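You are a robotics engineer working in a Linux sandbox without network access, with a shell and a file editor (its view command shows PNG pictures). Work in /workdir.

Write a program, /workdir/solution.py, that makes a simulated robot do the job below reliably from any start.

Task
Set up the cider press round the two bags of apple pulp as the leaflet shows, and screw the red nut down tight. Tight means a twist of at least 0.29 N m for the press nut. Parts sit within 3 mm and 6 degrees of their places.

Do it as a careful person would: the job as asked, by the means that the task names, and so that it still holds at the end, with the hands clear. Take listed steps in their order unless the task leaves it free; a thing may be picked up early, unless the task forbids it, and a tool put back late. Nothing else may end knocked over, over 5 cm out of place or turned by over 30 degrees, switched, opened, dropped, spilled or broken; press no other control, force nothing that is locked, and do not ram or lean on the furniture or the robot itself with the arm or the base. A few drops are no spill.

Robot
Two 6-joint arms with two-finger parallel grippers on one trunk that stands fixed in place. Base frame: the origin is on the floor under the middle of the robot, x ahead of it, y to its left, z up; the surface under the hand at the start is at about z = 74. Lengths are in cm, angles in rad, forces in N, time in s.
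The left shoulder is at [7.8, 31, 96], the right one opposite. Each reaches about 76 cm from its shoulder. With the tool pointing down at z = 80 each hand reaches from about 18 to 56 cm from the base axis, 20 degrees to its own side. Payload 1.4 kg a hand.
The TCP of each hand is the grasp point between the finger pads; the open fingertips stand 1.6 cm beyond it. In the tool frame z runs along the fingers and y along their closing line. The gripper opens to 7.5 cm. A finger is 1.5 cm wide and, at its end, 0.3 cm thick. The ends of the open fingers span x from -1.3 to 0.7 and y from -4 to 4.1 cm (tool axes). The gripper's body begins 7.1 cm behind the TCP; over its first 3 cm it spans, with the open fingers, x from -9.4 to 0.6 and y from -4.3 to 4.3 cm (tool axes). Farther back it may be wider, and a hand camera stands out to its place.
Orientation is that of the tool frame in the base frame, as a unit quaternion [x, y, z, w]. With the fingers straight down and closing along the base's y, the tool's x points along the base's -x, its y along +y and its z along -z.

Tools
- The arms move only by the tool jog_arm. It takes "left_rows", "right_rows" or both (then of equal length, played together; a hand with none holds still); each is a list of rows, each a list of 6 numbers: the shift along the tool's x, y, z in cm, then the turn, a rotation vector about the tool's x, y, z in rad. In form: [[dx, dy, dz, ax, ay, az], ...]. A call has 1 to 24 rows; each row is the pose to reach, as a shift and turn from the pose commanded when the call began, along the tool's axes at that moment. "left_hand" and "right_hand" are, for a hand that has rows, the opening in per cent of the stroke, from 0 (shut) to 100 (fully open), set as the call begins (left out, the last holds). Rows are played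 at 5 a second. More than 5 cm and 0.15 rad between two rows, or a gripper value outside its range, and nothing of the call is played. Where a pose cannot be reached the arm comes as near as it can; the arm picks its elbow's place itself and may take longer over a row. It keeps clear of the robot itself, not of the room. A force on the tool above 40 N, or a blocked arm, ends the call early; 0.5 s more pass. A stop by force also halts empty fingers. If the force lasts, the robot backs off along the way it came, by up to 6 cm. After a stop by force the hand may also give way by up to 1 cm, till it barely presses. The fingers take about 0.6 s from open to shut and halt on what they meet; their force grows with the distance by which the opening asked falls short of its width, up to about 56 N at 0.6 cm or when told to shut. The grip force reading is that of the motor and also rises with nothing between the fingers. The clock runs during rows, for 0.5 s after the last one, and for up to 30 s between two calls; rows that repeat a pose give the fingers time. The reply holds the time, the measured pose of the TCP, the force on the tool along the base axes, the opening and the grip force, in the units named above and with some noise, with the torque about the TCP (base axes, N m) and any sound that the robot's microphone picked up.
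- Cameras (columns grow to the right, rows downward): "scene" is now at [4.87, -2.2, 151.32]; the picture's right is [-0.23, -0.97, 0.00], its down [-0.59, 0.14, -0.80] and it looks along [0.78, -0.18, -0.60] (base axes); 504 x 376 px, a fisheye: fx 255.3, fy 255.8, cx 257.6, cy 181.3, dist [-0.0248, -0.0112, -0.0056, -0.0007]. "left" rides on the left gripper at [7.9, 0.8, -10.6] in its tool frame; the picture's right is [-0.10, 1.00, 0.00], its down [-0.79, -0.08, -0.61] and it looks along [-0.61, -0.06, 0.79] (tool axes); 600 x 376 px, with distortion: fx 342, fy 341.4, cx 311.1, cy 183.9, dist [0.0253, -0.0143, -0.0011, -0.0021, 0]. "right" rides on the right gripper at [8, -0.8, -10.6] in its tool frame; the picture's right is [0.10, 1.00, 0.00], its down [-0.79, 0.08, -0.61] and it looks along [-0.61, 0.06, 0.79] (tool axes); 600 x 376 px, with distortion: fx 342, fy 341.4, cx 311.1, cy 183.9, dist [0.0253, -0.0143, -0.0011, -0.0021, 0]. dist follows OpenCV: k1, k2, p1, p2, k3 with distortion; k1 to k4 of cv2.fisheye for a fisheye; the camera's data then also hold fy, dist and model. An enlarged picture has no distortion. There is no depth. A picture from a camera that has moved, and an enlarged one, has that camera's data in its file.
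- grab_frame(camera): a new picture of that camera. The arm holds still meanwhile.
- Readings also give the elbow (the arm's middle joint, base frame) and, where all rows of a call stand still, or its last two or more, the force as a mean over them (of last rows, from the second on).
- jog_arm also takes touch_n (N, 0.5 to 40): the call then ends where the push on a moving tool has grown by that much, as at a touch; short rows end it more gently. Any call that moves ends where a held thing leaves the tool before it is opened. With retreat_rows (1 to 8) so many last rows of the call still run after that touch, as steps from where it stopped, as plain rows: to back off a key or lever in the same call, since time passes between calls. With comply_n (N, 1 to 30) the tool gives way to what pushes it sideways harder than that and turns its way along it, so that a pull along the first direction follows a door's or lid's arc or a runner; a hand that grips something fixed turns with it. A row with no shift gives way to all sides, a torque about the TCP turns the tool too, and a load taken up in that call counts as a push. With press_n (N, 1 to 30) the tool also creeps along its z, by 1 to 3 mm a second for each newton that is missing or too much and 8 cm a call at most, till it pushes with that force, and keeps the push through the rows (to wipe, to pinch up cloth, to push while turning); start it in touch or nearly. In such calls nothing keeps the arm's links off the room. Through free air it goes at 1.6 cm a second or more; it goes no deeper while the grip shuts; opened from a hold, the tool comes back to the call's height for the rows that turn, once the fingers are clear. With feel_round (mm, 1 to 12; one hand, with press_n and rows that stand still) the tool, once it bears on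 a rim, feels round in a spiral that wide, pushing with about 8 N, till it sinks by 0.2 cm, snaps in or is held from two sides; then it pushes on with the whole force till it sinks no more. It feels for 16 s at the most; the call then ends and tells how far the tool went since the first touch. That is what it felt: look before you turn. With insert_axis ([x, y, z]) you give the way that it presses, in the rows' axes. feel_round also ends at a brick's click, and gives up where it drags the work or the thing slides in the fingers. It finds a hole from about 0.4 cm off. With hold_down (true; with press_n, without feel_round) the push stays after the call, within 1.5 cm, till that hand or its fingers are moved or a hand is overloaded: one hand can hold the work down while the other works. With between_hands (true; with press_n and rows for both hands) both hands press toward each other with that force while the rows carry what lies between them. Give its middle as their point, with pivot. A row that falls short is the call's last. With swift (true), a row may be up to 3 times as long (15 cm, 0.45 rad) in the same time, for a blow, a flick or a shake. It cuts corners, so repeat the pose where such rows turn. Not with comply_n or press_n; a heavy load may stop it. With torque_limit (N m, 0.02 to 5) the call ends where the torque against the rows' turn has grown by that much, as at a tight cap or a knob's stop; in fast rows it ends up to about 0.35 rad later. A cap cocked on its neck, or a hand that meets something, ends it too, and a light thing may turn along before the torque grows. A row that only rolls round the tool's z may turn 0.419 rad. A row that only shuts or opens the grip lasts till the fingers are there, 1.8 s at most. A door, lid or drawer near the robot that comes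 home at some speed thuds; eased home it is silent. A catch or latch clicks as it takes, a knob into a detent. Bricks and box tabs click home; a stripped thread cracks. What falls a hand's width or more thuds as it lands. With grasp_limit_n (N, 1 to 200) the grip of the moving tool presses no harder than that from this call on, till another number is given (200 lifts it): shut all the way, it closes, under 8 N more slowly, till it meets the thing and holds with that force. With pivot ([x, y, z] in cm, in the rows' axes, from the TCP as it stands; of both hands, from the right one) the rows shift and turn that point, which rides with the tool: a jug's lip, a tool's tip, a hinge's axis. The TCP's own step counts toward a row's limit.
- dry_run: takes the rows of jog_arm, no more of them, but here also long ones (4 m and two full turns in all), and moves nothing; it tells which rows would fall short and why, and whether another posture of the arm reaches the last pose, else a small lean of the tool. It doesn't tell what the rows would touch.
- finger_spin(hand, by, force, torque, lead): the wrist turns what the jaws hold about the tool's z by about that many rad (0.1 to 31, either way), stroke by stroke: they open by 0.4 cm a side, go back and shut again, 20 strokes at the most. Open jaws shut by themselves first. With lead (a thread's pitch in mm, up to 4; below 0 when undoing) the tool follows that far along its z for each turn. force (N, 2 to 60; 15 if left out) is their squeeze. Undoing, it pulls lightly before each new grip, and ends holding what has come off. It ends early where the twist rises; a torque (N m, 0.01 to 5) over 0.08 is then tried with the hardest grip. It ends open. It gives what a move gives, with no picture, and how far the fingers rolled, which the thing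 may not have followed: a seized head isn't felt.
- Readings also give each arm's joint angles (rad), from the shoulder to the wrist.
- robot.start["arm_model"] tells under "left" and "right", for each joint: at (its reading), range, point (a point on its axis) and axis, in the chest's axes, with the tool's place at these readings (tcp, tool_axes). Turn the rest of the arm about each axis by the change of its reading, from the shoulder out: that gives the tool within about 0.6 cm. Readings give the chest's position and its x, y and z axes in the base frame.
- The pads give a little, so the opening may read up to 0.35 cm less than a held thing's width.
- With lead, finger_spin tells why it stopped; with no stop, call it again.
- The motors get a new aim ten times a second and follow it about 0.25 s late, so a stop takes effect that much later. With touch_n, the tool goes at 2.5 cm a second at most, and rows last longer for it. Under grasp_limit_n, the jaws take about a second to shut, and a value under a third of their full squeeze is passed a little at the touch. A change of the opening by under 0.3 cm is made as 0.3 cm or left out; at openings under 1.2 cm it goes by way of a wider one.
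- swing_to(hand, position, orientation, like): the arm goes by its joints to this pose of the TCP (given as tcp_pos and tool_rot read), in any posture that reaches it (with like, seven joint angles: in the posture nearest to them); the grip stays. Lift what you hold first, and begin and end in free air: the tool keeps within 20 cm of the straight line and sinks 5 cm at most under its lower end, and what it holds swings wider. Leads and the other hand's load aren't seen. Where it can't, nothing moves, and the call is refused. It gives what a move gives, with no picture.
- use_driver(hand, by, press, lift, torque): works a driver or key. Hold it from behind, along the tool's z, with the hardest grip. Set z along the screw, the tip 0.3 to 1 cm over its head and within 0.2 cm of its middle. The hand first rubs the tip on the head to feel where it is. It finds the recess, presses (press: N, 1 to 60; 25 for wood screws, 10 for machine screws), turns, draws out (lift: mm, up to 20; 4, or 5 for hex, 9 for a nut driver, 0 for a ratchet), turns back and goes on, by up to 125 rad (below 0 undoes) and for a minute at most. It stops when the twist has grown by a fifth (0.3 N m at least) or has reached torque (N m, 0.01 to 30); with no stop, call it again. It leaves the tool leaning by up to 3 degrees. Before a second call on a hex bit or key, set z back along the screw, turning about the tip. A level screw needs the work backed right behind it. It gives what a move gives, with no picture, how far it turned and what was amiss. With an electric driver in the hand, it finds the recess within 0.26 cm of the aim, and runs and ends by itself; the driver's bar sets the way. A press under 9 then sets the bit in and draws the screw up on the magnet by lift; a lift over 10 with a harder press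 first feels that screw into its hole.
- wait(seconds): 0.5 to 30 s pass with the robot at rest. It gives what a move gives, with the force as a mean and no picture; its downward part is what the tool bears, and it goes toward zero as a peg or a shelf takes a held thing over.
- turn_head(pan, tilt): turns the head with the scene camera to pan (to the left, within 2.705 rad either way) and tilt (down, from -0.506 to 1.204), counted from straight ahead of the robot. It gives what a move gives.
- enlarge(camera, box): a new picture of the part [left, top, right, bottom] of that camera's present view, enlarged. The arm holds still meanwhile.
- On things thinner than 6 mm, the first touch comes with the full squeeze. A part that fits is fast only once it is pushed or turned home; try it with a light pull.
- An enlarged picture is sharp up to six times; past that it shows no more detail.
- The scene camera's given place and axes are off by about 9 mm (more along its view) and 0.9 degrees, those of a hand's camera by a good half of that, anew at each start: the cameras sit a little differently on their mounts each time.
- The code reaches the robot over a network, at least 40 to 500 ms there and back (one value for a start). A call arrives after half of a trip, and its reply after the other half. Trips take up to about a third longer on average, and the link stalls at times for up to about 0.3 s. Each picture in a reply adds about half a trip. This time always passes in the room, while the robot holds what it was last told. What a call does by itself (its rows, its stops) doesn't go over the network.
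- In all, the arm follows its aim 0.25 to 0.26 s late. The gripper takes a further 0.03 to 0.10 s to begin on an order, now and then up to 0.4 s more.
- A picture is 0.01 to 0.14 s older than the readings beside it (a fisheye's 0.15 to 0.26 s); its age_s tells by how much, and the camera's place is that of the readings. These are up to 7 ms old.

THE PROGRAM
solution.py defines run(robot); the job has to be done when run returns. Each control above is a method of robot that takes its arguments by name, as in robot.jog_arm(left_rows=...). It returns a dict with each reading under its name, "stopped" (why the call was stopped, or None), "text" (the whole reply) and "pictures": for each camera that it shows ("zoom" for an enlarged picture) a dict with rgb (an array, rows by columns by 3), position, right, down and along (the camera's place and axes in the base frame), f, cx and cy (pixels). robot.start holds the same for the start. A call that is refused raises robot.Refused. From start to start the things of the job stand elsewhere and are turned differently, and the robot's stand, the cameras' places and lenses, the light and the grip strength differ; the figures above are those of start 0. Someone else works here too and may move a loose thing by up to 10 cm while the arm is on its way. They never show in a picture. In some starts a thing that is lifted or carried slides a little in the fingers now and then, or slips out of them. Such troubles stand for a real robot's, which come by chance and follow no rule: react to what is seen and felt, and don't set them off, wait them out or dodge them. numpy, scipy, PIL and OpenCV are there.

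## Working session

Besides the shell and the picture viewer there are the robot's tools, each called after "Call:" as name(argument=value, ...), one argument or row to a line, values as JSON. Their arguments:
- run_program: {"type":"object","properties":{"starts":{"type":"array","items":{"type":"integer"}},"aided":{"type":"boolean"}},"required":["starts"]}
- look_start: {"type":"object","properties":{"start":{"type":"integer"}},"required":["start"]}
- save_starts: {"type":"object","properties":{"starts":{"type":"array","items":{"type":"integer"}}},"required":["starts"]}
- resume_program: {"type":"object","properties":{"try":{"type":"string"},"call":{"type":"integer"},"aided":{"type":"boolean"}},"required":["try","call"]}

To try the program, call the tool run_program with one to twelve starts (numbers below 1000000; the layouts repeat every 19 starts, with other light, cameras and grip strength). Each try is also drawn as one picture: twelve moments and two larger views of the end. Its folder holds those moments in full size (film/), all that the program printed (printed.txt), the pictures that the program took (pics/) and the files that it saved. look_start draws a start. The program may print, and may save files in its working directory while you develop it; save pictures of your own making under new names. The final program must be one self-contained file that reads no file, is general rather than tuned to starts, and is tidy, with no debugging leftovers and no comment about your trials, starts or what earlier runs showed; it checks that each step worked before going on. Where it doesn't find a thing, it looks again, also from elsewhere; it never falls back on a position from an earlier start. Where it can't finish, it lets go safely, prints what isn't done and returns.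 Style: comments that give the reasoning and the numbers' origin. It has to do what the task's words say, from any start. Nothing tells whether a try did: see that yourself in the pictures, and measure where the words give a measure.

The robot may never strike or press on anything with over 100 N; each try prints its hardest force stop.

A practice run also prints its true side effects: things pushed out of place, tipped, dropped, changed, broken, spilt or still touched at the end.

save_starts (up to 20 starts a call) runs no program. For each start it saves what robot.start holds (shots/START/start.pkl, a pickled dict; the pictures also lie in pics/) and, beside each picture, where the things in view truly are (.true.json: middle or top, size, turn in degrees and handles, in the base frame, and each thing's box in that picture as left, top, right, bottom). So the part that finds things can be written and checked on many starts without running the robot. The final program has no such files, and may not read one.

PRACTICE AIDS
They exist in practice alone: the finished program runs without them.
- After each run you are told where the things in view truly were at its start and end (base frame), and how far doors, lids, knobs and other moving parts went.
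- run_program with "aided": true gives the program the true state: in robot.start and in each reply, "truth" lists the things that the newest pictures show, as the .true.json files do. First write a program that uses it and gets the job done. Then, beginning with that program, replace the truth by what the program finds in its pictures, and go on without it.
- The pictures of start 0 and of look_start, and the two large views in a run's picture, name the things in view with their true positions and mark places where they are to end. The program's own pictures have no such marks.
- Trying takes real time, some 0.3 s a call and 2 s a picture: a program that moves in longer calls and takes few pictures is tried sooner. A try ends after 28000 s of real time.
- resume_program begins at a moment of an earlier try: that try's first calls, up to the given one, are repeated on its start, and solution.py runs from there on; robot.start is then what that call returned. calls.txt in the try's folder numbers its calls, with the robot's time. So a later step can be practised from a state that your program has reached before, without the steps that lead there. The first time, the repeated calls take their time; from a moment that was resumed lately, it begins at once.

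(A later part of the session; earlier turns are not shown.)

```bash
cd /workdir; cat src/c_parts.py src/d_survey.py
```

```text
# --------------------------------------------------------------------------
# The parts of the press. Their sizes are fitted to enlarged pictures of them;
# each part's origin is the middle of its box, with z up as it sits in the press.
# --------------------------------------------------------------------------

TABLE = 74.0            # the table's top
TRAY = TABLE + 0.4      # the floor of the trays
PAN_FLOOR = 3.0         # heights in the pan's frame: origin on the table under the spindle,
SLOT_TOP = 4.82         # y towards the tab
SPINDLE_TOP = 19.7
SLOT_RING = 7.12        # the middle of the slots, from the spindle


def pan_shape():
    s = Shape(0.4)
    s.cylinder(11.2, 0, PAN_FLOOR - 0.02, rims=()).cylinder(11.23, PAN_FLOOR, 5.09, bore=10.89, rims=())
    s.arc(11.23, 5.09, 1)
    s.arc(10.89, 5.09, 1, -1)
    s.shade = 1
    for k in range(10):
        frame = flat(yaw=rad(36 * k))
        for y in (SLOT_RING - 0.8, SLOT_RING + 0.8):
            s.box((-1.7, y - 0.13, PAN_FLOOR), (1.7, y + 0.13, SLOT_TOP), frame=frame, edges=None)
            for side in (-1, 1):    # blur makes a bright wall look a little thicker than it is
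                s.line((-1.7, y + side * 0.17, SLOT_TOP), (1.7, y + side * 0.17, SLOT_TOP),
                       EZ, side * EY, frame=frame)
        s.box((-0.35, 6.83, PAN_FLOOR), (0.35, 8.16, SLOT_TOP), frame=flat(yaw=rad(36 * k + 18)), edges="top")
    s.shade = 0
    s.cylinder(0.7, PAN_FLOOR, SPINDLE_TOP - 0.4, rims=(-1,))
    s.cylinder(0.56, SPINDLE_TOP - 0.4, SPINDLE_TOP, rims=(1,))
    s.box((-2.22, 11.1, 4.5), (2.22, 13.05, 4.9), edges="top")
    s.cylinder(0.65, 11.2, 13.0, frame=pose(rot(np.pi / 2 * EX), (0, 0, 3.94)), rims=(1,))
    return s.finish(21)


def bag_shape():
    """A round cushion, cut flat 1 cm from its axis and domed above and below."""
    rings = []
    for z, r, chord in ((0, 4.2, 2.2), (0.45, 5.62, 1.12), (1.45, 5.82, 1.0),
                        (5.0, 5.85, 0.98), (6.2, 5.7, 1.13), (6.5, 4.2, 2.2)):
        a = np.linspace(np.arcsin(chord / r), np.pi - np.arcsin(chord / r), 13)
        rings.append(np.c_[0.985 * r * np.cos(a), r * np.sin(a) - 3.4, np.full(13, z - 3.25)])
    return Shape(0.4).loft(rings[1:-1]).hull(rings).finish(7.5)


def hoop_shape():
    s = Shape(0.4)
    s.cylinder(8.45, 0.6, 0.9, bore=6.89, rims=(1,)).cylinder(8.45, -0.9, 0.9, bore=8.1, rims=())
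    s.arc(8.45, -0.9, -1)
    return s.finish(8.6)


def board_shape():
    s = Shape().half_disc(6.26, 0.9, -0.75, 0.75, frame=shift(y=-3.55))
    return s.box((-0.81, -1.7, 0.75), (0.81, 1.72, 2.55), 0.08).finish(7)


def nut_shape():
    s = Shape(0.2).cylinder(1.66, -1.38, 1.38, bore=0.755)
    for side in (-1, 1):
        s.cylinder(0.545, 1.6, 4.95, radius=0.2, frame=pose(rot(side * np.pi / 2 * EY), 0.52 * EZ), rims=(1,))
    return s.finish(5.2)


def box_shape(size, radius=0.0, bore=None):
    half = np.array(size) / 2
    return Shape().box(-half, half, radius, bore).finish(np.linalg.norm(half))


def surface_points(shape, spacing=0.45):
    """Points on a shape's edges, about evenly spread: they stand for it in clearance tests."""
    E = shape.edges
    points = E[:, :3] + unit(E[:, 6:9] + E[:, 9:12]) * E[:, 12:13]
    return points[np.unique(np.rint(points / spacing), axis=0, return_index=True)[1]]


PAD = np.array([-0.3, 0.0, 0.9])    # the middle of the finger pads, in the tool's frame


def pinches(width, axis, sites, frames=(np.eye(4),)):
    """Grips that close along an axis of the part: the tool's pose on it, the width, and a cost.

    sites: where the pads' middle may lie, each with its cost. The fingers may come from all round.
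    """
    grips = []
    for frame, (*site, cost), y, angle in itertools.product(frames, sites, (axis, -axis), rad(np.arange(0, 360, 12))):
        z = rot(angle * axis) @ -(EZ if abs(axis[2]) < 0.5 else EX)
        grips.append((frame @ pose(np.c_[np.cross(y, z), y, z], site) @ shift(*-PAD), width, cost))
    return grips


def ring(step):
    return [turned(about_z=angle) for angle in np.arange(0, 360, step)]


class Kind:
    """What is known of one sort of part.

    colour: which of a view's colour masks its pixels pass.
    rests: the ways it can lie, the usual one first, each with the angle after which it looks the same again.
    alike: the turns that leave it as it is.
    squeeze: the grip force for it, N.
    hollow: whether one looks through it at its middle.
    sunk: the level up to which a holder may hide it while it stands.
    """

    def __init__(self, name, count, shape, colour, rests, alike=(np.eye(4),), grips=(),
                 squeeze=200, hollow=False, sunk=None):
        self.name, self.count, self.shape, self.colour = name, count, shape, colour
        self.rests = [(shift(z=height) @ turned(*turn), period) for turn, height, period in rests]
        self.alike, self.squeeze, self.hollow, self.sunk = np.array(alike), squeeze, hollow, sunk
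        self.points = surface_points(shape)
        if grips:
            self.grips, self.widths, self.costs = map(np.array, zip(*grips))


UPRIGHT, ON_FRONT, ON_SIDE, UPSIDE_DOWN = (0, 0, 0), (90, 0, 0), (0, 90, 0), (180, 0, 0)
BOX_TURNS = [np.eye(4), turned(180, 0, 0), turned(0, 180, 0), turned(0, 0, 180)]
BOTH_ENDS = [np.eye(4), turned(0, 0, 180)]

PAN = Kind("pan", 1, pan_shape(), "red", [], hollow=True,
           grips=[grip for grip in pinches(1.4, EY, [(0, 0, z, 0.1 * z) for z in (9, 13, 17.5)], ring(20))
                  if grip[0][2, 2] < -0.25])
BAG = Kind("bag", 2, bag_shape(), "pale", [(UPRIGHT, 3.25, 360), (ON_FRONT, 2.4, 180)],
           [np.eye(4), turned(0, 180, 0)], squeeze=20,
           grips=[grip for x, width in ((0, 4.85), (1.2, 4.8), (2.2, 4.6), (3.0, 4.3))
                  for grip in pinches(width, EY, [(x, width / 2 - 2.4, 0.9, 0.5 * x)], [np.eye(4), turned(0, 180, 0)])
                  + pinches(width, EY, [(-x, width / 2 - 2.4, 0.9, 0.5 * x)], [np.eye(4), turned(0, 180, 0)])])
STAVE = Kind("stave", 10, box_shape((3.45, 1.2, 9.0), 0.15), "wood",
             [(UPRIGHT, 4.5, 180), (ON_FRONT, 0.6, 180), (ON_SIDE, 1.725, 180)], BOX_TURNS,
             pinches(1.2, EY, [(0, 0, 3.2, 0), (-0.8, 0, 3.6, 0.5), (0.8, 0, 3.6, 0.5)], BOX_TURNS[:2])
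             + pinches(3.45, EX, [(0, 0, 3.4, 1.0), (0, 0, 3.9, 1.5), (0, 0.35, 2.8, 2), (0, -0.35, 2.8, 2)],
                       BOX_TURNS[:2]),
             sunk=TRAY + 1.4)
HOOP = Kind("hoop", 1, hoop_shape(), "grey", [(UPRIGHT, 0.9, 1)], ring(20),
            pinches(1.56, EY, [(0, 7.67, 0.6, 0)], ring(20)), hollow=True)
BOARD = Kind("half board", 2, board_shape(), "pale", [(UPRIGHT, 0.75, 360)],
             grips=pinches(1.62, EX, [(0, 0, 1.85, 0), (0, -0.9, 1.85, 0.4), (0, 0.9, 1.85, 0.6)])
             + pinches(3.42, EY, [(0, 0, 1.85, 0.8)]))
BLOCK = Kind("block", 2, box_shape((2.4, 8.57, 3.0), 0.08), "wood",
             [(UPRIGHT, 1.5, 180), (ON_SIDE, 1.2, 180)], BOX_TURNS,
             pinches(2.4, EX, [(0, y, z, 0.2 * y + z - 0.4) for y in (0, 2, 3.3) for z in (0.4, 1.1)], BOX_TURNS)
             + pinches(3.0, EZ, [(0, y, 0, 1.0) for y in (-3, 0, 3)]))
CROSS = Kind("drilled block", 1, box_shape((10.4, 4.04, 2.15), bore=0.785), "pale",
             [(UPRIGHT, 1.075, 180), (ON_FRONT, 2.02, 180)], BOX_TURNS,
             pinches(4.04, EY, [(x, 0, 0.15, 0.3 * x) for x in (0, 2.2, 4.0)], BOX_TURNS)
             + pinches(2.15, EZ, [(x, 0, 0, 1.0) for x in (-3, 3)]), hollow=True)
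WASHER = Kind("washer", 1, Shape(0.2).cylinder(1.98, -0.465, 0.465, bore=0.78).finish(2.1), "grey",
              [(UPRIGHT, 0.465, 1)], ring(20), pinches(3.96, EY, [(0, 0, 0.45, 0), (0, 0, 0.6, 0.5)], ring(20)[:9]),
              hollow=True)
NUT = Kind("nut", 1, nut_shape(), "red", [(UPRIGHT, 1.38, 180)], ring(20),
           pinches(3.32, EY, [(0, 0, 0.2, 0)]), hollow=True)
KINDS = (HOOP, BAG, BOARD, CROSS, BLOCK, STAVE, NUT, WASHER)


class Place:
    """Where a part is to go, in the frame of `base`.

    way_in: offsets in the place's own axes, by which the part comes to stand just over its seat.
    drop: how far over its seat it may be let go, as it is guided there already.
    """

    def __init__(self, kind, T, way_in, base=None, drop=0.0):
        self.kind, self.T, self.way_in, self.base, self.drop = kind, T, way_in, base, drop
        self.thing = None

    @property
    def world(self):
        return self.T if self.base is None else self.base.world @ self.T


def leaflet_steps(pan):
    """The leaflet's steps 2 to 10, each a list of places; step 1 is the pan itself.

    Each height is that of the part below plus half the part's own.
    """
    def places(kind, angles, x, y, z, *way_in, drop=0.0):
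        return [Place(kind, turned(about_z=angle) @ shift(x, y, z), way_in, pan, drop) for angle in angles]

    def over_spindle(kind, z, half):
        gap_to_top = SPINDLE_TOP + half - z
        return places(kind, [0], 0, 0, z, (0, 0, gap_to_top + 1.5), (0, 0, gap_to_top + 0.35))

    def staves(first):
        return places(STAVE, first + 36 * np.arange(5), 0, SLOT_RING, 7.5, (0, 2.0, 3.6), (0, 0, 2.25))

    return [places(BAG, (0, 180), 0, 3.4, 6.25, (0, 1.5, 3.8), (0, 0, 2.5)),
            staves(0), staves(180),
            places(HOOP, [0], 0, 0, 11.4, (0, 0, 10.8), (0, 0, 2.1), drop=0.9),
            places(BOARD, (0, 180), 0, 3.52, 10.25, (0, 1.5, 4.4), (0, 0, 3.3)),
            places(BLOCK, (0, 180), 2.8, 0, 12.5, (0.7, 0, 3.4), (0, 0, 2.2)),
            over_spindle(CROSS, 15.08, 1.075), over_spindle(WASHER, 16.62, 0.465), over_spindle(NUT, 21.0, 1.38)]


# --------------------------------------------------------------------------
# Finding the things on the table
# --------------------------------------------------------------------------

def fisheye_box(picture, low, high):
    """The box in a fisheye picture whose enlargement shows these tangents of the viewing angles."""
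    ab = np.dstack(np.meshgrid(*np.linspace(low, high, 5).T))
    r = np.maximum(np.linalg.norm(ab, axis=-1, keepdims=True), 1e-9)
    bent = np.arctan(r) * np.polyval(np.r_[picture["dist"][::-1], 1], np.arctan(r) ** 2)
    uv = ab * bent / r * [picture["f"], picture["fy"]] + [picture["cx"], picture["cy"]]
    box = [uv[:, 0, 0].max(), uv[0, :, 1].max(), uv[:, -1, 0].min(), uv[-1, :, 1].min()]
    return np.clip(np.rint(box), 0, picture["rgb"].shape[1::-1] * 2).astype(int).tolist()


def stitch(tiles, low, high, f=1120.0):
    """One picture from several enlargements; they share their axes, so each is only scaled and shifted."""
    size = tuple(np.rint(f * np.subtract(high, low)).astype(int))
    centre = -f * np.array(low)
    total = np.zeros(size[::-1] + (4,), np.float32)
    for tile in tiles:
        scale = f / tile["f"]
        M = np.c_[scale * np.eye(2), centre - scale * np.array([tile["cx"], tile["cy"]])]
        # Weights that fade towards each tile's border leave no seams.
        fade = np.outer(*(np.minimum(np.arange(n) + 1, n - np.arange(n)) for n in tile["rgb"].shape[:2]))
        weight = cv2.warpAffine(fade.astype(np.float32), M, size)[..., None] + 1e-6
        rgb = cv2.warpAffine(tile["rgb"], M, size, flags=cv2.INTER_CUBIC, borderMode=cv2.BORDER_REPLICATE)
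        total += weight * np.dstack([rgb, np.ones_like(weight)])
    rgb = np.rint(total[..., :3] / total[..., 3:]).astype(np.uint8)
    return dict(tiles[0], rgb=rgb, f=f, fy=f, cx=centre[0], cy=centre[1])


WORK_AREA = np.array([[16.0, -62.0], [86.0, 62.0]])     # as much of the table as the arms can reach


def scan(view, kind, rest, period, area, level, most):
    """Slides a part's outline over the table in every turn; returns the poses that fit best."""
    step, cells = 0.32, 44                      # patches of 14 cm: the part looks alike all over one
    patches = np.ceil((area[1] - area[0]) / (step * cells)).astype(int)
    offsets = (np.indices((cells, cells)).reshape(2, -1).T - (cells - 1) / 2) * step
    camera, colour = view.camera.world, view.colours[kind.colour]
    moved = (offsets @ camera[:2, :3]).astype(np.float32)
    # Turns lie so close that no point of the outline is more than about 0.3 cm off.
    width = np.linalg.norm(apply(rest, kind.points)[:, :2], axis=1).max()
    yaws = np.arange(0, rad(period), max(0.6 / width, rad(7.2)))
    best, best_yaw = np.zeros((2,) + tuple(patches * cells))
    node = Node(np.eye(4), kind=kind)
    for i, j in np.ndindex(*patches):
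        middle = area[0] + (np.array([i, j]) * cells + (cells - 1) / 2) * step
        tops = view.project(np.c_[middle + offsets, np.full(len(offsets), level + rest[2, 3])])
        likely = np.flatnonzero(view.inside(tops) & (colour[view.pixel(tops)] | kind.hollow))
        if not len(likely):
            continue
        scores = np.zeros((len(yaws), cells * cells))
        for yaw, score in zip(yaws, scores):
            node.T = flat(*middle, level, yaw) @ rest
            outline = Outline(view, node, [node], clip=False)
            order = np.random.default_rng(0).permutation(len(outline.index))[:80]
            points = apply(inv(camera), outline.points[order]).astype(np.float32)
            slack = np.float32(0.22 * view.f[0] / max(points[:, 2].mean(), 5))
            alive, excused = likely, crowded(outline, slack)[order]
            for first, last in ((0, 7), (7, 20), (20, 80)):     # most places are given up early
                normals = outline.normals[order[first:last]].astype(np.float32)
                p = points[first:last] + moved[alive, None]
                uv = view.in_picture(p)
                near = 1 / (1 + (view.edge_distance(uv, normals) / slack) ** 2)
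                if first:
                    near *= plain(view, uv, normals, slack, colour, excused[first:last])
                score[alive] += near.sum(1)
                alive = alive[score[alive] > 0.27 * last]
            score /= len(order)
        patch = np.s_[i * cells:(i + 1) * cells, j * cells:(j + 1) * cells]
        best[patch] = scores.max(0).reshape(cells, cells)
        best_yaw[patch] = yaws[scores.argmax(0)].reshape(cells, cells)
    peaks = np.argwhere((best == cv2.dilate(best, np.ones((5, 5)))) & (best > 0.25))
    peaks = peaks[np.argsort(-best[tuple(peaks.T)])][:most]
    return [flat(*(area[0] + peak * step), level, best_yaw[tuple(peak)]) @ rest for peak in peaks]


def crowded(outline, slack):
    """Which samples have another edge of their own part close inside them."""
    inner = outline.uv - 2.2 * slack * outline.normals
    offsets = outline.uv[None] - inner[:, None]
    beside = np.abs(dot(offsets, outline.normals[:, None])) < 1.5 * slack
    alike = np.abs(outline.normals @ outline.normals.T) > 0.9
    return (beside & alike & (np.linalg.norm(offsets, axis=-1) < 3 * slack)).any(1)


def plain(view, uv, normals, slack, colour, excused):
    """Just inside a true outline lies the part's colour, and no second edge; in clutter, edges are everywhere."""
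    inner = uv - 2.2 * slack * normals
    clear = np.clip(view.edge_distance(inner, normals) / (1.5 * slack), 0.85 * excused, 1)
    return (0.3 + 0.7 * colour[view.pixel(inner)]) * (0.2 + 0.8 * clear)


def quality(outline, claimed=None):
    """How well a part explains the picture, from 0 to 1; edges claimed by other parts don't count."""
    view, normals = outline.view, outline.normals
    colour = view.colours[outline.body.kind.colour]
    weights = outline.found() * plain(view, outline.uv, normals, 2.2, colour, crowded(outline, 2.2))
    if claimed is not None:
        weights *= claimed.ravel()[view.pixel(outline.uv)] == 0
    # Shares are taken in the best and the worst direction, so that long parallel edges alone don't pass.
    # The few extra samples in the divisor count against a part of which little shows.
    worst, best = np.sort(np.linalg.eigvals(np.linalg.solve(
        normals.T @ normals + 3 * np.eye(2), normals.T @ (normals * weights[:, None]))).real)
    return 0.7 * worst + 0.3 * best


def claim(outline, claimed):
    for uv, normal in zip(*(a[outline.found()] for a in (outline.uv, outline.normals))):
        ends = np.rint(uv + np.outer([-2.5, 2.5], normal[::-1] * [1, -1])).astype(int)
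        cv2.line(claimed, ends[0], ends[1], 1, 3)


def overlap(a, b):
    """How deep two parts reach into each other."""
    T = inv(a.world) @ b.world
    if np.linalg.norm(T[:3, 3]) > a.shape.reach + b.shape.reach:
        return 0.0
    # Points drawn in by a fifth also tell when two outlines coincide.
    return -min(one.shape.distance(apply(X, other.kind.points * scale)).min()
                for one, other, X in ((a, b, T), (b, a, inv(T)))
                for scale in ((1,) if other.kind.hollow else (1, 0.8, 0.3)))


def settle(view, node, others, prior):
    """Fits a part to a view, with the others in the way; returns its outline."""
    mean = node.T
    search([Outline(view, node, others + [node])], node, prior, tries=300)
    outline = Outline(view, node, others + [node])
    refine([outline], {node: prior}, {node: mean}, (2.0, 1.5, 1.0))
    return outline


def best_turn(view, node, others, prior):
    """A narrow part looks much alike over a range of turns: tries several, and keeps the closest fit."""
    fits, start = [], node.T
    for turn in rad([0, -12, 12, -25, 25, -40, 40]):
        node.T = pose(rot(turn * EZ) @ start[:3, :3], start[:3, 3])
        outline = settle(view, node, others, prior)
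        if len(outline.index):
            offset, weight = outline.match(1.0)
            fits.append((((weight > 0) / (1 + (offset / 0.7) ** 2) - 0.45).sum(), node.T))
    node.T = max(fits, key=lambda fit: fit[0])[1] if fits else start
    return Outline(view, node, others + [node])


def detect(view, wanted, known, area=WORK_AREA, level=TRAY, fallen=False, least=0.4):
    """Finds parts in a view: of each kind as many as `wanted` says, besides the known bodies."""
    def prior(node):
        lean = 8 if fallen else 0
        return spread((0.3, 0.3, 1.0 if fallen else 0.0), (lean, lean, 6), node.T)

    claimed = np.zeros(view.size[::-1], np.uint8)
    for body in known:
        if body.kind:
            claim(Outline(view, body, known), claimed)
    trials = {}
    for kind, number in wanted.items():
        for rest, period in kind.rests[:None if fallen else 1] * (number > 0):
            for T in scan(view, kind, rest, period, area, level, 24 + 3 * number):
                node = Node(T, kind=kind)
                trials[node] = quality(settle(view, node, known, prior(node)), claimed)
                if kind is STAVE and 0.25 < trials[node] < 0.7:
                    trials[node] = quality(best_turn(view, node, known, prior(node)), claimed)
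    found, wanted = [], dict(wanted)
    trials = {node: q for node, q in trials.items()
              if q > least / 2 and all(overlap(node, body) < 0.3 for body in known if body.kind)}
    while trials and max(trials.values()) > least:
        # The best goes first; those near it are judged anew, as it may hide some of them.
        best = max(trials, key=trials.get)
        del trials[best]
        found.append(best)
        wanted[best.kind] -= 1
        claim(Outline(view, best, known + found), claimed)
        for node in list(trials):
            if gap(node.T, best.T)[0] < 12 and overlap(node, best) < 0.3:
                outline = Outline(view, node, known + found + [node])
                refine([outline], {node: prior(node)}, windows=(1.5, 1.0))
                trials[node] = quality(outline, claimed)
            if overlap(node, best) > 0.3 or not wanted[node.kind]:
                del trials[node]
    for node in found:
        if node.kind is STAVE:
            best_turn(view, node, known + [other for other in found if other is not node], prior(node))
    return found


def find_pan(view, others=(), level_camera=False):
    """The pan, from the largest red patch; None if its outline doesn't fit there."""
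    red = view.colours["red"].reshape(view.size[::-1]).astype(np.uint8)
    count, labels, stats, _ = cv2.connectedComponentsWithStats(cv2.morphologyEx(red, cv2.MORPH_CLOSE, np.ones((15, 15))))
    if count < 2:
        return None
    uv = np.argwhere(labels == 1 + stats[1:, cv2.CC_STAT_AREA].argmax())[::7, ::-1]
    ground = view.on_level(uv.astype(float), TABLE + 4.5)[:, :2]
    middle = (ground.min(0) + ground.max(0)) / 2
    poses = scan(view, PAN, np.eye(4), 36, middle + [[-7], [7]], TABLE, 1)
    if not poses:
        return None
    pan = Node(poses[0], kind=PAN)
    bodies = list(others) + [pan]
    # With the camera not yet levelled, the pan seems tilted, and nearer or farther than it is.
    sight = pan.T[:3, :3].T @ unit(pan.T[:3, 3] - view.camera.world[:3, 3])
    loose = np.c_[spread((0.3, 0.3, 0), (1, 1, 3)), 1.5 * np.r_[sight, 0, 0, 0]]
    prior = loose if level_camera else spread((0.3, 0.3, 0), (0, 0, 3))
    fits = []
    for turn in rad([0, -12, 12]):
        pan.T = poses[0] @ flat(yaw=turn)
        for scale in (1, 0.3):
            search([Outline(view, pan, bodies)], pan, scale * prior)
        outline = Outline(view, pan, bodies)
        refine([outline], {pan: prior})
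        fits.append((agreement([outline])[0], pan.T))
    pan.T = max(fits, key=lambda fit: fit[0])[1]
    # The ten slots look alike, so only the tab and the spout tell which way it faces.
    turns = [pan.T @ flat(yaw=rad(36 * k)) for k in range(10)]

    def ends_found(T):
        outline = Outline(view, Node(T, kind=PAN), list(others) + [Node(T, kind=PAN)])
        return (outline.found() & (np.abs(PAN.shape.edges[outline.index, 1]) > 11.4)).sum()

    pan.T = max(turns, key=ends_found)
    outline = Outline(view, pan, bodies)
    refine([outline], {pan: prior})
    if agreement([outline])[0] < 0.55:
        return None
    if level_camera:
        eye = view.camera.T[:3, 3]
        upright = pose(rot(np.cross(pan.T[:3, 2], EZ)))
        C = shift(*eye) @ upright @ shift(*-eye)
        C = shift(z=TABLE - (C @ pan.T)[2, 3]) @ C
        view.camera.T, pan.T = C @ view.camera.T, C @ pan.T
    return pan


def find_fence(view, things):
    """The foot of what stands behind the work, the leaflet above all, as a row of posts.

    It is whatever isn't wood and hangs together with the picture's upper edge.
    """
    other = (~view.colours["wood"]).reshape(view.size[::-1]).astype(np.uint8)
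    other = cv2.morphologyEx(other, cv2.MORPH_CLOSE, np.ones((5, 5)))
    for thing in things:    # the parts and the tray round them are no part of it
        for uv in view.project(apply(thing.world, thing.kind.points[::5])):
            cv2.circle(other, np.rint(uv).astype(int), 45, 0, -1)
    labels = cv2.connectedComponents(cv2.morphologyEx(other, cv2.MORPH_OPEN, np.ones((13, 13))))[1]
    uv = np.argwhere(np.isin(labels, labels[0]) & (labels > 0))[::3, ::-1]
    feet, fence = view.on_level(uv.astype(float), TABLE), Shape()
    for y in np.arange(-75, 30, 3.0):
        x = feet[np.abs(feet[:, 1] - y) < 1.5, 0].min(initial=95)
        fence.box((x, y - 1.5, TABLE), (x + 12, y + 1.5, TABLE + 8), edges=None)
        fence.box((x + 1.5, y - 1.5, TABLE), (x + 12, y + 1.5, TABLE + 27), edges=None)    # it leans back
    return Node(np.eye(4), shape=fence.finish(200))
```

```bash
cd /workdir; cat src/e_arm.py src/f_plan.py
```

```text
# --------------------------------------------------------------------------
# The arms. Link lengths and joint ranges are those of robot.start["arm_model"];
# the gripper's form is fitted to pictures of it.
# --------------------------------------------------------------------------

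LINKS = np.array([26.4, 25.22, 7.4])        # upper arm, forearm, wrist
ELBOW_BEND = 0.2403                         # the elbow's reading with the arm straight
WRIST_POINT = np.array([-4.4, 0, -16.62])   # where the last two axes meet, in the tool's frame
DOWN = np.diag([-1.0, 1.0, -1.0])
# The elbow stays bent: in a straighter arm the force reckoned from the motors runs wild.
RANGES = np.array([[-2.58, 3.02], [-1.536, 2.059], [0.58, 3.054], [-1.536, 1.536], [0.035, 3.107], [-2.059, 2.059]])
STROKE = 7.5

# A finger's sections from the tip back: z, the far and the near x, the inner face's y at both, the outer y
FINGER = np.array([[1.59, -0.44, 0.61, 0.0, 0.0, 0.267], [0.4, -1.54, 0.61, 0.0, 0.0, 0.479],
                   [-1.1, -2.91, 0.61, 0.084, 0.03, 0.745], [-2.6, -4.25, 0.61, 0.174, 0.047, 1.35],
                   [-4.1, -6.45, 0.61, 0.44, 0.13, 2.01], [-5.3, -9.3, 0.78, 0.2, 0.22, 2.29]])


def finger_shape(side):
    s = Shape(0.15)
    z, far, near, inner_far, inner_near, outer = FINGER.T
    rings = np.transpose([[far, side * inner_far, z], [near, side * inner_near, z],
                          [near, side * outer, z], [far, side * outer, z]], (2, 0, 1))
    for a, b in zip(rings, rings[1:]):
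        s.hull([a, b])
        back, flank = unit(np.cross(EY, b[0] - a[0])), unit(np.cross(EX, b[2] - a[2]))
        s.line(a[0], b[0], -side * EY, back * np.sign(back[2]))
        s.line(a[1], b[1], -side * EY, EX, crease=False)
        s.line(a[2], b[2], flank * np.sign(side * flank[1]), EX, crease=False)
    s.line(*rings[0, :2], -side * EY, EZ)
    s.line(*rings[0, 1:3], EX, EZ)
    return s.hull(list(itertools.product((-9.4, 0.7), (0.2 * side, 2.4 * side), (-5.3, -7.1)))).finish(13)


def finger_balls():
    """Balls (x, y, z, radius) that fill a finger."""
    balls = []
    for z in np.r_[1.45:-2.7:-0.55, -3.2:-6.5:-1.0]:
        _, far, near, inner, _, outer = (np.interp(-z, -FINGER[:, 0], column) for column in FINGER.T)
        r = (outer - inner) / 2
        xs = np.linspace(far + 0.6 * r, near - 0.8 * r, int((near - far) / max(0.55, 1.3 * r)) + 2)
        balls += [(x, inner + r, z, r + 0.05 * (1.45 - z)) for x in xs]     # more margin away from the tip
    return np.array(balls)


FINGER_SHAPES = {side: finger_shape(side) for side in (1, -1)}
PALM_SHAPE = Shape().box((-9.4, -4.3, -8.7), (0.7, 4.3, -6.2), edges=None).finish(14)
FINGER_BALLS = finger_balls()
CAMERA_BALL = (8.9, 0, -12.0, 2.9)
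# Palm, motor, camera stalk and camera, each with about 0.5 cm of margin
BODY_BALLS = np.array([(x, y, -7.5, 1.9) for x in np.linspace(-8.4, -0.4, 6) for y in np.linspace(-3.2, 3.2, 5)]
                      + [(-4.4, 0, z, 3.5) for z in (-10.5, -13)] + [(-8.4, y, -9.7, 1.9) for y in (-2.5, 0, 2.5)]
                      + [(x, y, -12.2, 1.1) for x in np.arange(-0.5, 7, 1.2) for y in (-1, 1)] + [CAMERA_BALL])


def gripper_balls(width):
    finger = FINGER_BALLS + [0, width / 2, 0, 0]
    return np.vstack([finger, finger * [1, -1, 1, 1], BODY_BALLS])


def shoulder(side):
    return np.array([6.0, 30.0 * side, 96.0])


def arm_points(side, q):
    """The elbow, the forearm's end and the wrist point."""
    slopes = np.cumsum(q[..., 1:4] + [0, -ELBOW_BEND, ELBOW_BEND], axis=-1)[..., None]
    points = 2 * EX + np.cumsum(LINKS[:, None] * (np.sin(slopes) * EX + np.cos(slopes) * EZ), axis=-2)
    return apply(pose(rot(-side * q[..., :1] * EZ), shoulder(side)), points)


def forward(side, q):
    """The tool's pose for joint angles (the six real ones of the seven that are read)."""
    R = rot(-side * q[..., :1] * EZ) @ rot((q[..., 1:4].sum(-1, keepdims=True) - np.pi) * EY) \
        @ rot(side * (q[..., 4:5] - np.pi / 2) * EX) @ DOWN @ rot(-side * q[..., 5:] * EZ)
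    return pose(R, arm_points(side, q)[..., 2, :] - R @ WRIST_POINT)


def inverse(side, T):
    """Joint angles for a tool pose; out of reach, the elbow comes out straight, and so out of range."""
    wrist = T[..., :3, 3] + T[..., :3, :3] @ WRIST_POINT - shoulder(side)
    azimuth = np.arctan2(wrist[..., 1], wrist[..., 0])
    R = rot(-azimuth[..., None] * EZ) @ T[..., :3, :3]
    slope = np.arctan2(R[..., 0, 2], R[..., 2, 2]) % (2 * np.pi)
    ahead = np.sin(slope)[..., None] * R[..., 2, :] - np.cos(slope)[..., None] * R[..., 0, :]
    r = np.hypot(wrist[..., 0], wrist[..., 1]) - 2 - LINKS[2] * np.sin(slope)
    z = wrist[..., 2] - LINKS[2] * np.cos(slope)
    upper, fore = LINKS[:2]
    bend = np.arccos(((r * r + z * z - upper ** 2 - fore ** 2) / (2 * upper * fore)).clip(-1, 1))
    lift = np.arctan2(r, z) - np.arctan2(fore * np.sin(bend), upper + fore * np.cos(bend))
    return np.stack([-side * azimuth, lift, bend + ELBOW_BEND, slope - lift - bend - ELBOW_BEND,
                     np.pi / 2 + side * np.arcsin(R[..., 1, 2].clip(-1, 1)),
                     -side * np.arctan2(ahead[..., 1], -ahead[..., 0])], -1)


def slack(q):
    """How far the nearest joint is from the end of its range."""
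    return np.minimum(q - RANGES[:, 0], RANGES[:, 1] - q).min(-1)


def tool_pose(p, yaw=0.0, pitch=0.0, roll=0.0):
    """The fingers down, then rolled sideways, pitched forward and turned left (degrees)."""
    return shift(*p) @ turned(0, 0, yaw) @ turned(0, -pitch, 0) @ turned(roll, 0, 0) @ pose(DOWN)


class Trouble(Exception):
    """A step didn't go as it should."""


class Errors:
    """How the true tool differs from the one that is read; a Kalman filter learns it from pictures.

    The state: an offset for each joint, its sag for each cm of lever, the arm's pose
    in the scene camera's world, and a small rest that holds only near where it was seen.
    """

    SIGMAS = np.r_[0.02, 0.025, 0.03, 0.05, 0.05, 0.05, 0, 4e-4, 6e-4, 2e-3, 2e-3, 2e-3,
                   0.9, 0.9, 0.6, 0.006, 0.006, 0.016, 0.12, 0.12, 0.12, 0.004, 0.004, 0.004]
    MIDDLE = shift(40, 0, TABLE)

    def __init__(self, side):
        self.side, self.state, self.covariance = side, np.zeros(24), np.diag(self.SIGMAS ** 2)

    def offsets(self, q, state):
        nudged = q[..., None, :] + 1e-3 * np.r_[np.zeros((1, 6)), np.eye(6)]
        heights = forward(self.side, nudged)[..., 2, :] @ [-3, 0, -9, 1]    # of the gripper's middle
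        return state[..., :6] + state[..., 6:12] * (heights[..., 1:] - heights[..., :1]) / 1e-3

    def base(self, state):
        return self.MIDDLE @ from_row(state[..., 12:18]) @ inv(self.MIDDLE)

    def true_pose(self, q, state=None):
        state = self.state if state is None else state
        return self.base(state) @ forward(self.side, q + self.offsets(q, state)) @ from_row(state[..., 18:])

    def joints_for(self, T):
        """The readings at which the tool truly is at T."""
        q = inverse(self.side, inv(self.base(self.state)) @ T @ inv(from_row(self.state[18:])))
        return q - self.offsets(q, self.state)

    def fade(self, distance, angle):
        keep = np.r_[np.ones(18), np.full(6, np.exp(-distance / 20 - angle / 0.8))]
        self.state = self.state * keep
        self.covariance = self.covariance * np.outer(keep, keep) + np.diag((1 - keep ** 2) * self.SIGMAS ** 2)

    def prior(self, q):
        """The covariance of the tool's pose, and how that pose follows the state."""
        J = to_row(inv(self.true_pose(q)) @ self.true_pose(q, self.state + 1e-5 * np.eye(24))).T / 1e-5
        return J @ self.covariance @ J.T + np.diag(np.r_[np.full(3, 0.03), np.full(3, 0.0015)] ** 2), J

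    def learn(self, q, T, covariance):
        """Takes in a fit of the tool's pose that was made under this filter's prior."""
        before, J = self.prior(q)
        gain = self.covariance @ J.T @ np.linalg.inv(before)
        self.covariance = self.covariance - gain @ (before - covariance) @ gain.T
        expected, start = self.true_pose(q), self.state
        wanted = J @ gain @ to_row(inv(expected) @ T)
        self.state = start + gain @ to_row(inv(expected) @ T)
        # A large first step isn't quite linear; the rest of it is made up.
        self.state += gain @ (wanted - to_row(inv(expected) @ self.true_pose(q)))


class Arm:
    """One arm: where its hand truly is, and moves to true poses."""

    def __init__(self, robot, name):
        self.robot, self.name, self.side = robot, name, 1 if name == "left" else -1
        self.errors, self.hand, self.held = Errors(self.side), Node(np.eye(4)), None
        self.fingers = [Node(np.eye(4), self.hand, FINGER_SHAPES[side]) for side in (1, -1)]
        self.parts = self.fingers + [Node(np.eye(4), self.hand, PALM_SHAPE)]
        self.read = None
        self.take_in(robot.start)
        self.mount = inv(self.read) @ camera_pose(robot.start["pictures"][name])    # as it is said to be
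        self.camera = Node(self.mount, self.hand)
        self.aim = self.read            # the pose last commanded, from which rows count
        self.trim = np.zeros(6)         # what the command is ahead by, against friction and load
        self.rest = self.errors.joints_for(tool_pose((22, 47 * self.side, 100), yaw=45 * self.side))

    def take_in(self, reply):
        def reading(key):
            return np.array(reply[f"{self.name}_{key}"], float)

        read = pose(Rotation.from_quat(reading("tool_rot")).as_matrix(), reading("tcp_pos"))
        if self.read is not None:
            self.errors.fade(*gap(self.read, read))
        self.read, self.q, self.reply = read, inverse(self.side, read), reply
        self.width, self.force = float(reading("gripper_width")), reading("force")
        self.hand.T = self.errors.true_pose(self.q)
        for finger, side in zip(self.fingers, (1, -1)):
            finger.T = shift(y=side * self.width / 2)

    def command(self, q):
        T = forward(self.side, q)
        return pose(rot(self.trim[3:]) @ T[..., :3, :3], T[..., :3, 3] + self.trim[:3])

    def jog(self, poses, opening=None, **options):
        """Plays commanded poses as rows. A stop is Trouble, unless the options ask for stops."""
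        if opening is not None:
            options[f"{self.name}_hand"] = float(np.clip(100 * opening / STROKE, 0, 100))
        rows = to_row(inv(self.aim) @ np.array(poses))
        self.take_in(self.robot.jog_arm(**{f"{self.name}_rows": rows.tolist()}, **options))
        stopped = self.reply["stopped"]
        self.aim = self.read if stopped else poses[-1]
        if stopped and not {"touch_n", "torque_limit", "press_n"} & set(options):
            raise Trouble(f"the {self.name} arm was stopped: {stopped}")

    def follow(self, path, speed=3.0, opening=None):
        """Goes through joint angles at up to `speed` cm a row, easing in and out so that the arm doesn't swing."""
        corners = np.vstack([inverse(self.side, self.untrimmed_aim()), path])
        along = np.linspace(0, len(corners) - 1, 24 * len(corners))
        dense = np.column_stack([np.interp(along, np.arange(len(corners)), joint) for joint in corners.T])
        T = forward(self.side, dense)
        distance, angle = gap(T[:-1], T[1:])
        effort = np.r_[0, np.cumsum(np.maximum(distance / speed, angle / min(0.11, 0.06 * speed)) + 1e-9)]
        marks = np.linspace(0, effort[-1], int(effort[-1] / 17) + 2)
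        for first, last in zip(marks, marks[1:]):
            count = int(last - first + min(5, 1.5 + 1.5 * np.sqrt((last - first) * speed)))
            pace = np.minimum(np.minimum(np.arange(count) + 0.5, count - np.arange(count) - 0.5), 4)
            at = first + (last - first) * np.cumsum(pace) / pace.sum()
            self.jog(self.command(np.column_stack([np.interp(at, effort, joint) for joint in dense.T])), opening)
            opening = None

    def untrimmed_aim(self):
        return pose(rot(-self.trim[3:]) @ self.aim[:3, :3], self.aim[:3, 3] - self.trim[:3])

    def move(self, T, speed=0.8):
        """A straight move to a true pose."""
        distance, angle = gap(self.hand.T, T)
        count = int(distance / 1.5 + angle / 0.1) + 1
        path = self.errors.joints_for(between(self.hand.T, T, (np.arange(count) + 1) / count))
        if slack(path).min() < 0:
            raise Trouble(f"the {self.name} arm can't reach there")
        self.follow(path, speed)

    def miss(self, T, point):
        """What the hand lacks to T: the shift of a point of it and the turn, along the world's axes."""
        return np.r_[(T - self.hand.T)[:3] @ np.r_[point, 1], rot_vector(T[:3, :3] @ self.hand.T[:3, :3].T)]

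    def settle(self, T, within=0.1, point=PAD, tries=5):
        """Trims the command until a point of the hand is where it would be at T; heights count half."""
        for _ in range(tries):
            miss = self.miss(T, point)
            askew = np.linalg.norm(miss[3:]) > 0.017
            if np.linalg.norm(miss[:3] * [1, 1, 0.5]) < within and not askew:
                break
            self.trim += self.miss(T, np.zeros(3)) if askew else np.r_[miss[:3], 0, 0, 0]
            self.trim = self.trim.clip(-np.repeat([2.0, 0.08], 3), np.repeat([2.0, 0.08], 3))
            self.follow([self.errors.joints_for(T)], 0.4)

    def grip(self, opening, force=200):
        self.jog([self.aim], opening, grasp_limit_n=force)


# --------------------------------------------------------------------------
# Planning: which hand takes a part how, and by which way it goes
# --------------------------------------------------------------------------

FAR = 3.0       # clearances beyond this are all as good
GAPE = 1.5      # by how much the fingers open wider than what they are to take
LET_GO = 0.7    # and than what they let go of
# The plate on which the arms stand juts out over the table.
BASE_PLATE = Node(np.eye(4), shape=Shape().box((-20, -40, 70), (15.5, 40, 90), edges=None).finish(120))


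def clearance(arm, T, width, bodies, load=None):
    """For each tool pose, the least gap between the bodies and the arm with its load."""
    balls = gripper_balls(width)
    if load:
        points = apply(load.T, load.kind.points)
        balls = np.vstack([balls, np.c_[points, np.zeros(len(points))]])
    elbow, forearm, wrist = np.moveaxis(arm_points(arm.side, inverse(arm.side, T)), 1, 0)
    links = np.stack([wrist] + [forearm + k * (elbow - forearm) for k in (0, 0.15, 0.3, 0.5)], 1)
    points = np.concatenate([apply(T, balls[:, :3]), links], 1).reshape(-1, 3)
    radii = np.tile(np.r_[balls[:, 3], np.full(5, 4.5)], len(T))
    # Only the fingertips may come close to the table, as trays have rims and holders.
    gaps = points[:, 2] - radii - TABLE - np.where(radii > 0.45, 1.6, 0)
    for body in bodies:
        corners = apply(body.world, body.shape.corners)
        for group, radius in ((radii <= 1, 1), (radii > 1, 4.5)):
            near = in_box(points, corners.min(0) - FAR - radius, corners.max(0) + FAR + radius)
            near = near[group[near]]
            found = body.shape.distance(apply(inv(body.world), points[near]), FAR + radius)
            gaps[near] = np.minimum(gaps[near], found - radii[near])
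    # The camera on its stalk can also meet the arm's own forearm.
    camera = T[:, :3] @ np.r_[CAMERA_BALL[:3], 1]
    own = np.linalg.norm(links[:, 1:] - camera[:, None], axis=-1).min(1) - 7.5
    return np.minimum(np.minimum(gaps.reshape(len(T), -1).min(1), 3 * own), FAR)


def backed_off(T, distance):
    """The tool drawn back, half along its fingers and half upward."""
    return pose(T[..., :3, :3], T[..., :3, 3] + distance * unit(EZ - T[..., :3, 2]))


def raised(T, height):
    return shift(z=height) @ T


def stand_off(kind):
    """How far back the fingertips are well clear of a part that they are to take."""
    return 5.5 if kind in (BAG, STAVE) else 4.5


def rate(arm, ways, widths, bodies, least=0.1):
    """The cost of each of several ways (lists of tool poses); infinite where one can't be gone."""
    room = slack(arm.errors.joints_for(ways)).min(1)
    cost = np.where(room > 0.05, 6 * np.maximum(0.3 - room, 0), np.inf)
    lean = np.degrees(np.arccos(-ways[:, 0, 2, 2].clip(-1, 1)))
    cost += np.where(lean < 75, (lean / 45) ** 2, np.inf)
    for width in np.unique(widths):
        chosen = np.flatnonzero(np.isfinite(cost) & (widths == width))
        if len(chosen):
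            free = clearance(arm, ways[chosen].reshape(-1, 4, 4), width, bodies).reshape(len(chosen), -1).min(1)
            cost[chosen] += np.where(free > least, 3 * np.maximum(0.8 - free, 0), np.inf)
    return cost


def pick_costs(arm, thing, bodies):
    """The cost of each grip on a thing where it lies."""
    kind = thing.kind
    T = thing.world @ kind.grips
    cost, down = np.full(len(T), np.inf), T[:, 2, 2] < -0.25
    T = T[down]
    ways = np.stack([backed_off(T, k * stand_off(kind)) for k in (0, 0.25, 0.6, 1)] + [raised(T, 3)], 1)
    cost[down] = kind.costs[down] + rate(arm, ways, np.minimum(kind.widths[down] + GAPE, STROKE), bodies)
    return cost


def way_to(place, T):
    """The tool's poses on the way into a place and out again; T is its pose in the place's frame."""
    way_in = [place.world @ shift(*offset) @ T for offset in place.way_in]
    seated = place.world @ shift(z=place.drop) @ T
    halves = [(a + b) / 2 for a, b in zip(way_in, way_in[1:] + [seated])]
    return np.stack([seated] + way_in + halves + [backed_off(seated, k * stand_off(place.kind)) for k in (0.4, 1)], -3)


def put_costs(arm, place, bodies, wanted):
    """For each wanted grip, the cost of setting the part into a place, and the best of the part's like turns."""
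    kind = place.kind
    cost, turns = np.full(len(kind.grips), np.inf), np.zeros(len(kind.grips), int)
    T = kind.alike[:, None] @ kind.grips[wanted]
    down = (place.world @ T)[..., 2, 2] < -0.25
    if down.any():
        # A round part has the same few poses over and over; each is rated once.
        widths = np.broadcast_to(kind.widths[wanted], down.shape)[down]
        _, first, same = np.unique(np.c_[T[down].reshape(-1, 16), widths].round(3) + 0.0, axis=0,
                                   return_index=True, return_inverse=True)
        costs = np.full(down.shape, np.inf)
        costs[down] = rate(arm, way_to(place, T[down][first]), widths[first] + LET_GO, bodies)[same.ravel()]
        cost[wanted], turns[wanted] = costs.min(0), costs.argmin(0)
    return cost, turns


def way_up(arm, q, width, bodies):
    """Joint angles that lead straight up from these until the hand and its load are in the clear."""
    heights = np.arange(0, 12.1, 1.0)
    T = np.array([raised(arm.errors.true_pose(q), height) for height in heights])
    path, room = arm.errors.joints_for(T), clearance(arm, T, width, bodies, arm.held)
    barred = (room < min(room[0] - 0.1, 0.4)) | (slack(path) < min(slack(q) - 0.01, 0.05))
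    merit = np.where(np.cumsum(barred) > 0, -np.inf, np.minimum(room, 2.2) - 0.07 * heights)
    return np.r_[[q], path[1:merit.argmax() + 1]]


def find_path(arm, start, goal, width, bodies):
    """Joint angles that lead from start to goal: a tree grows from each, over random poses, until they meet."""
    rng = np.random.default_rng(0)
    end_poses = arm.errors.true_pose(np.array([start, goal]))
    end_room = clearance(arm, end_poses, width, bodies, arm.held)

    def free(q):
        # Fast moves stray by a centimetre, hence the margin; less will do near the slow ends.
        T = arm.errors.true_pose(q)
        distance, angle = gap(T[:, None], end_poses)
        needed = (end_room - 0.15 + 0.15 * (distance + 8 * angle)).min(1).clip(max=margin)
        return clearance(arm, T, width, bodies, arm.held) > needed

    def length(a, b):
        return np.linalg.norm((a - b) * [40, 40, 30, 18, 18, 10], axis=-1)     # each joint's usual lever

    def passable(a, b):
        count = int(length(a, b) / 1.3) + 2
        q = a + np.outer(np.arange(1, count) / count, b - a)
        return free(q[(count - 2) % 6 // 2::6]).all() and free(q).all()

    def shortened(route):
        if len(route) < 3:
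            return route
        last = next(k for k in range(len(route) - 1, 0, -1) if k == 1 or passable(route[0], route[k]))
        return route[:1] + shortened(route[last:])

    for margin, count in ((1.8, 80), (1.2, 250), (0.6, 500)):
        if passable(start, goal):
            return np.array([goal])
        T = arm.errors.true_pose(start + np.outer(rng.uniform(-0.3, 1.3, count).clip(0, 1), goal - start))
        wander = rng.normal(size=(count, 6)) * [6, 6, 3, 0.2, 0.2, 0.3] * np.linspace(0.1, 2 / margin, count)[:, None]
        T = pose(rot(wander[:, 3:]) @ T[:, :3, :3], T[:, :3, 3] + wander[:, :3] + np.outer(rng.uniform(0, 13, count), EZ))
        upward = np.array([raised(end, height) for height in (3, 6, 9, 12) for end in end_poses])
        nodes = arm.errors.joints_for(np.r_[upward, T])
        nodes = nodes[slack(nodes) > 0.05]
        trees = [[start]], [[goal]]     # each holds the routes from its root
        for node in nodes[free(nodes)] if len(nodes) else []:
            joined = []
            for tree in trees:
                nearest = sorted(tree, key=lambda route: length(route[-1], node))[:2]
                route = next((route for route in nearest if passable(route[-1], node)), None)
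                if route:
                    tree.append(route + [node])
                    joined.append(route)
            if len(joined) == 2:
                return np.array(shortened(joined[0] + [node] + joined[1][::-1])[1:])
    raise Trouble(f"no free way for the {arm.name} arm")
```

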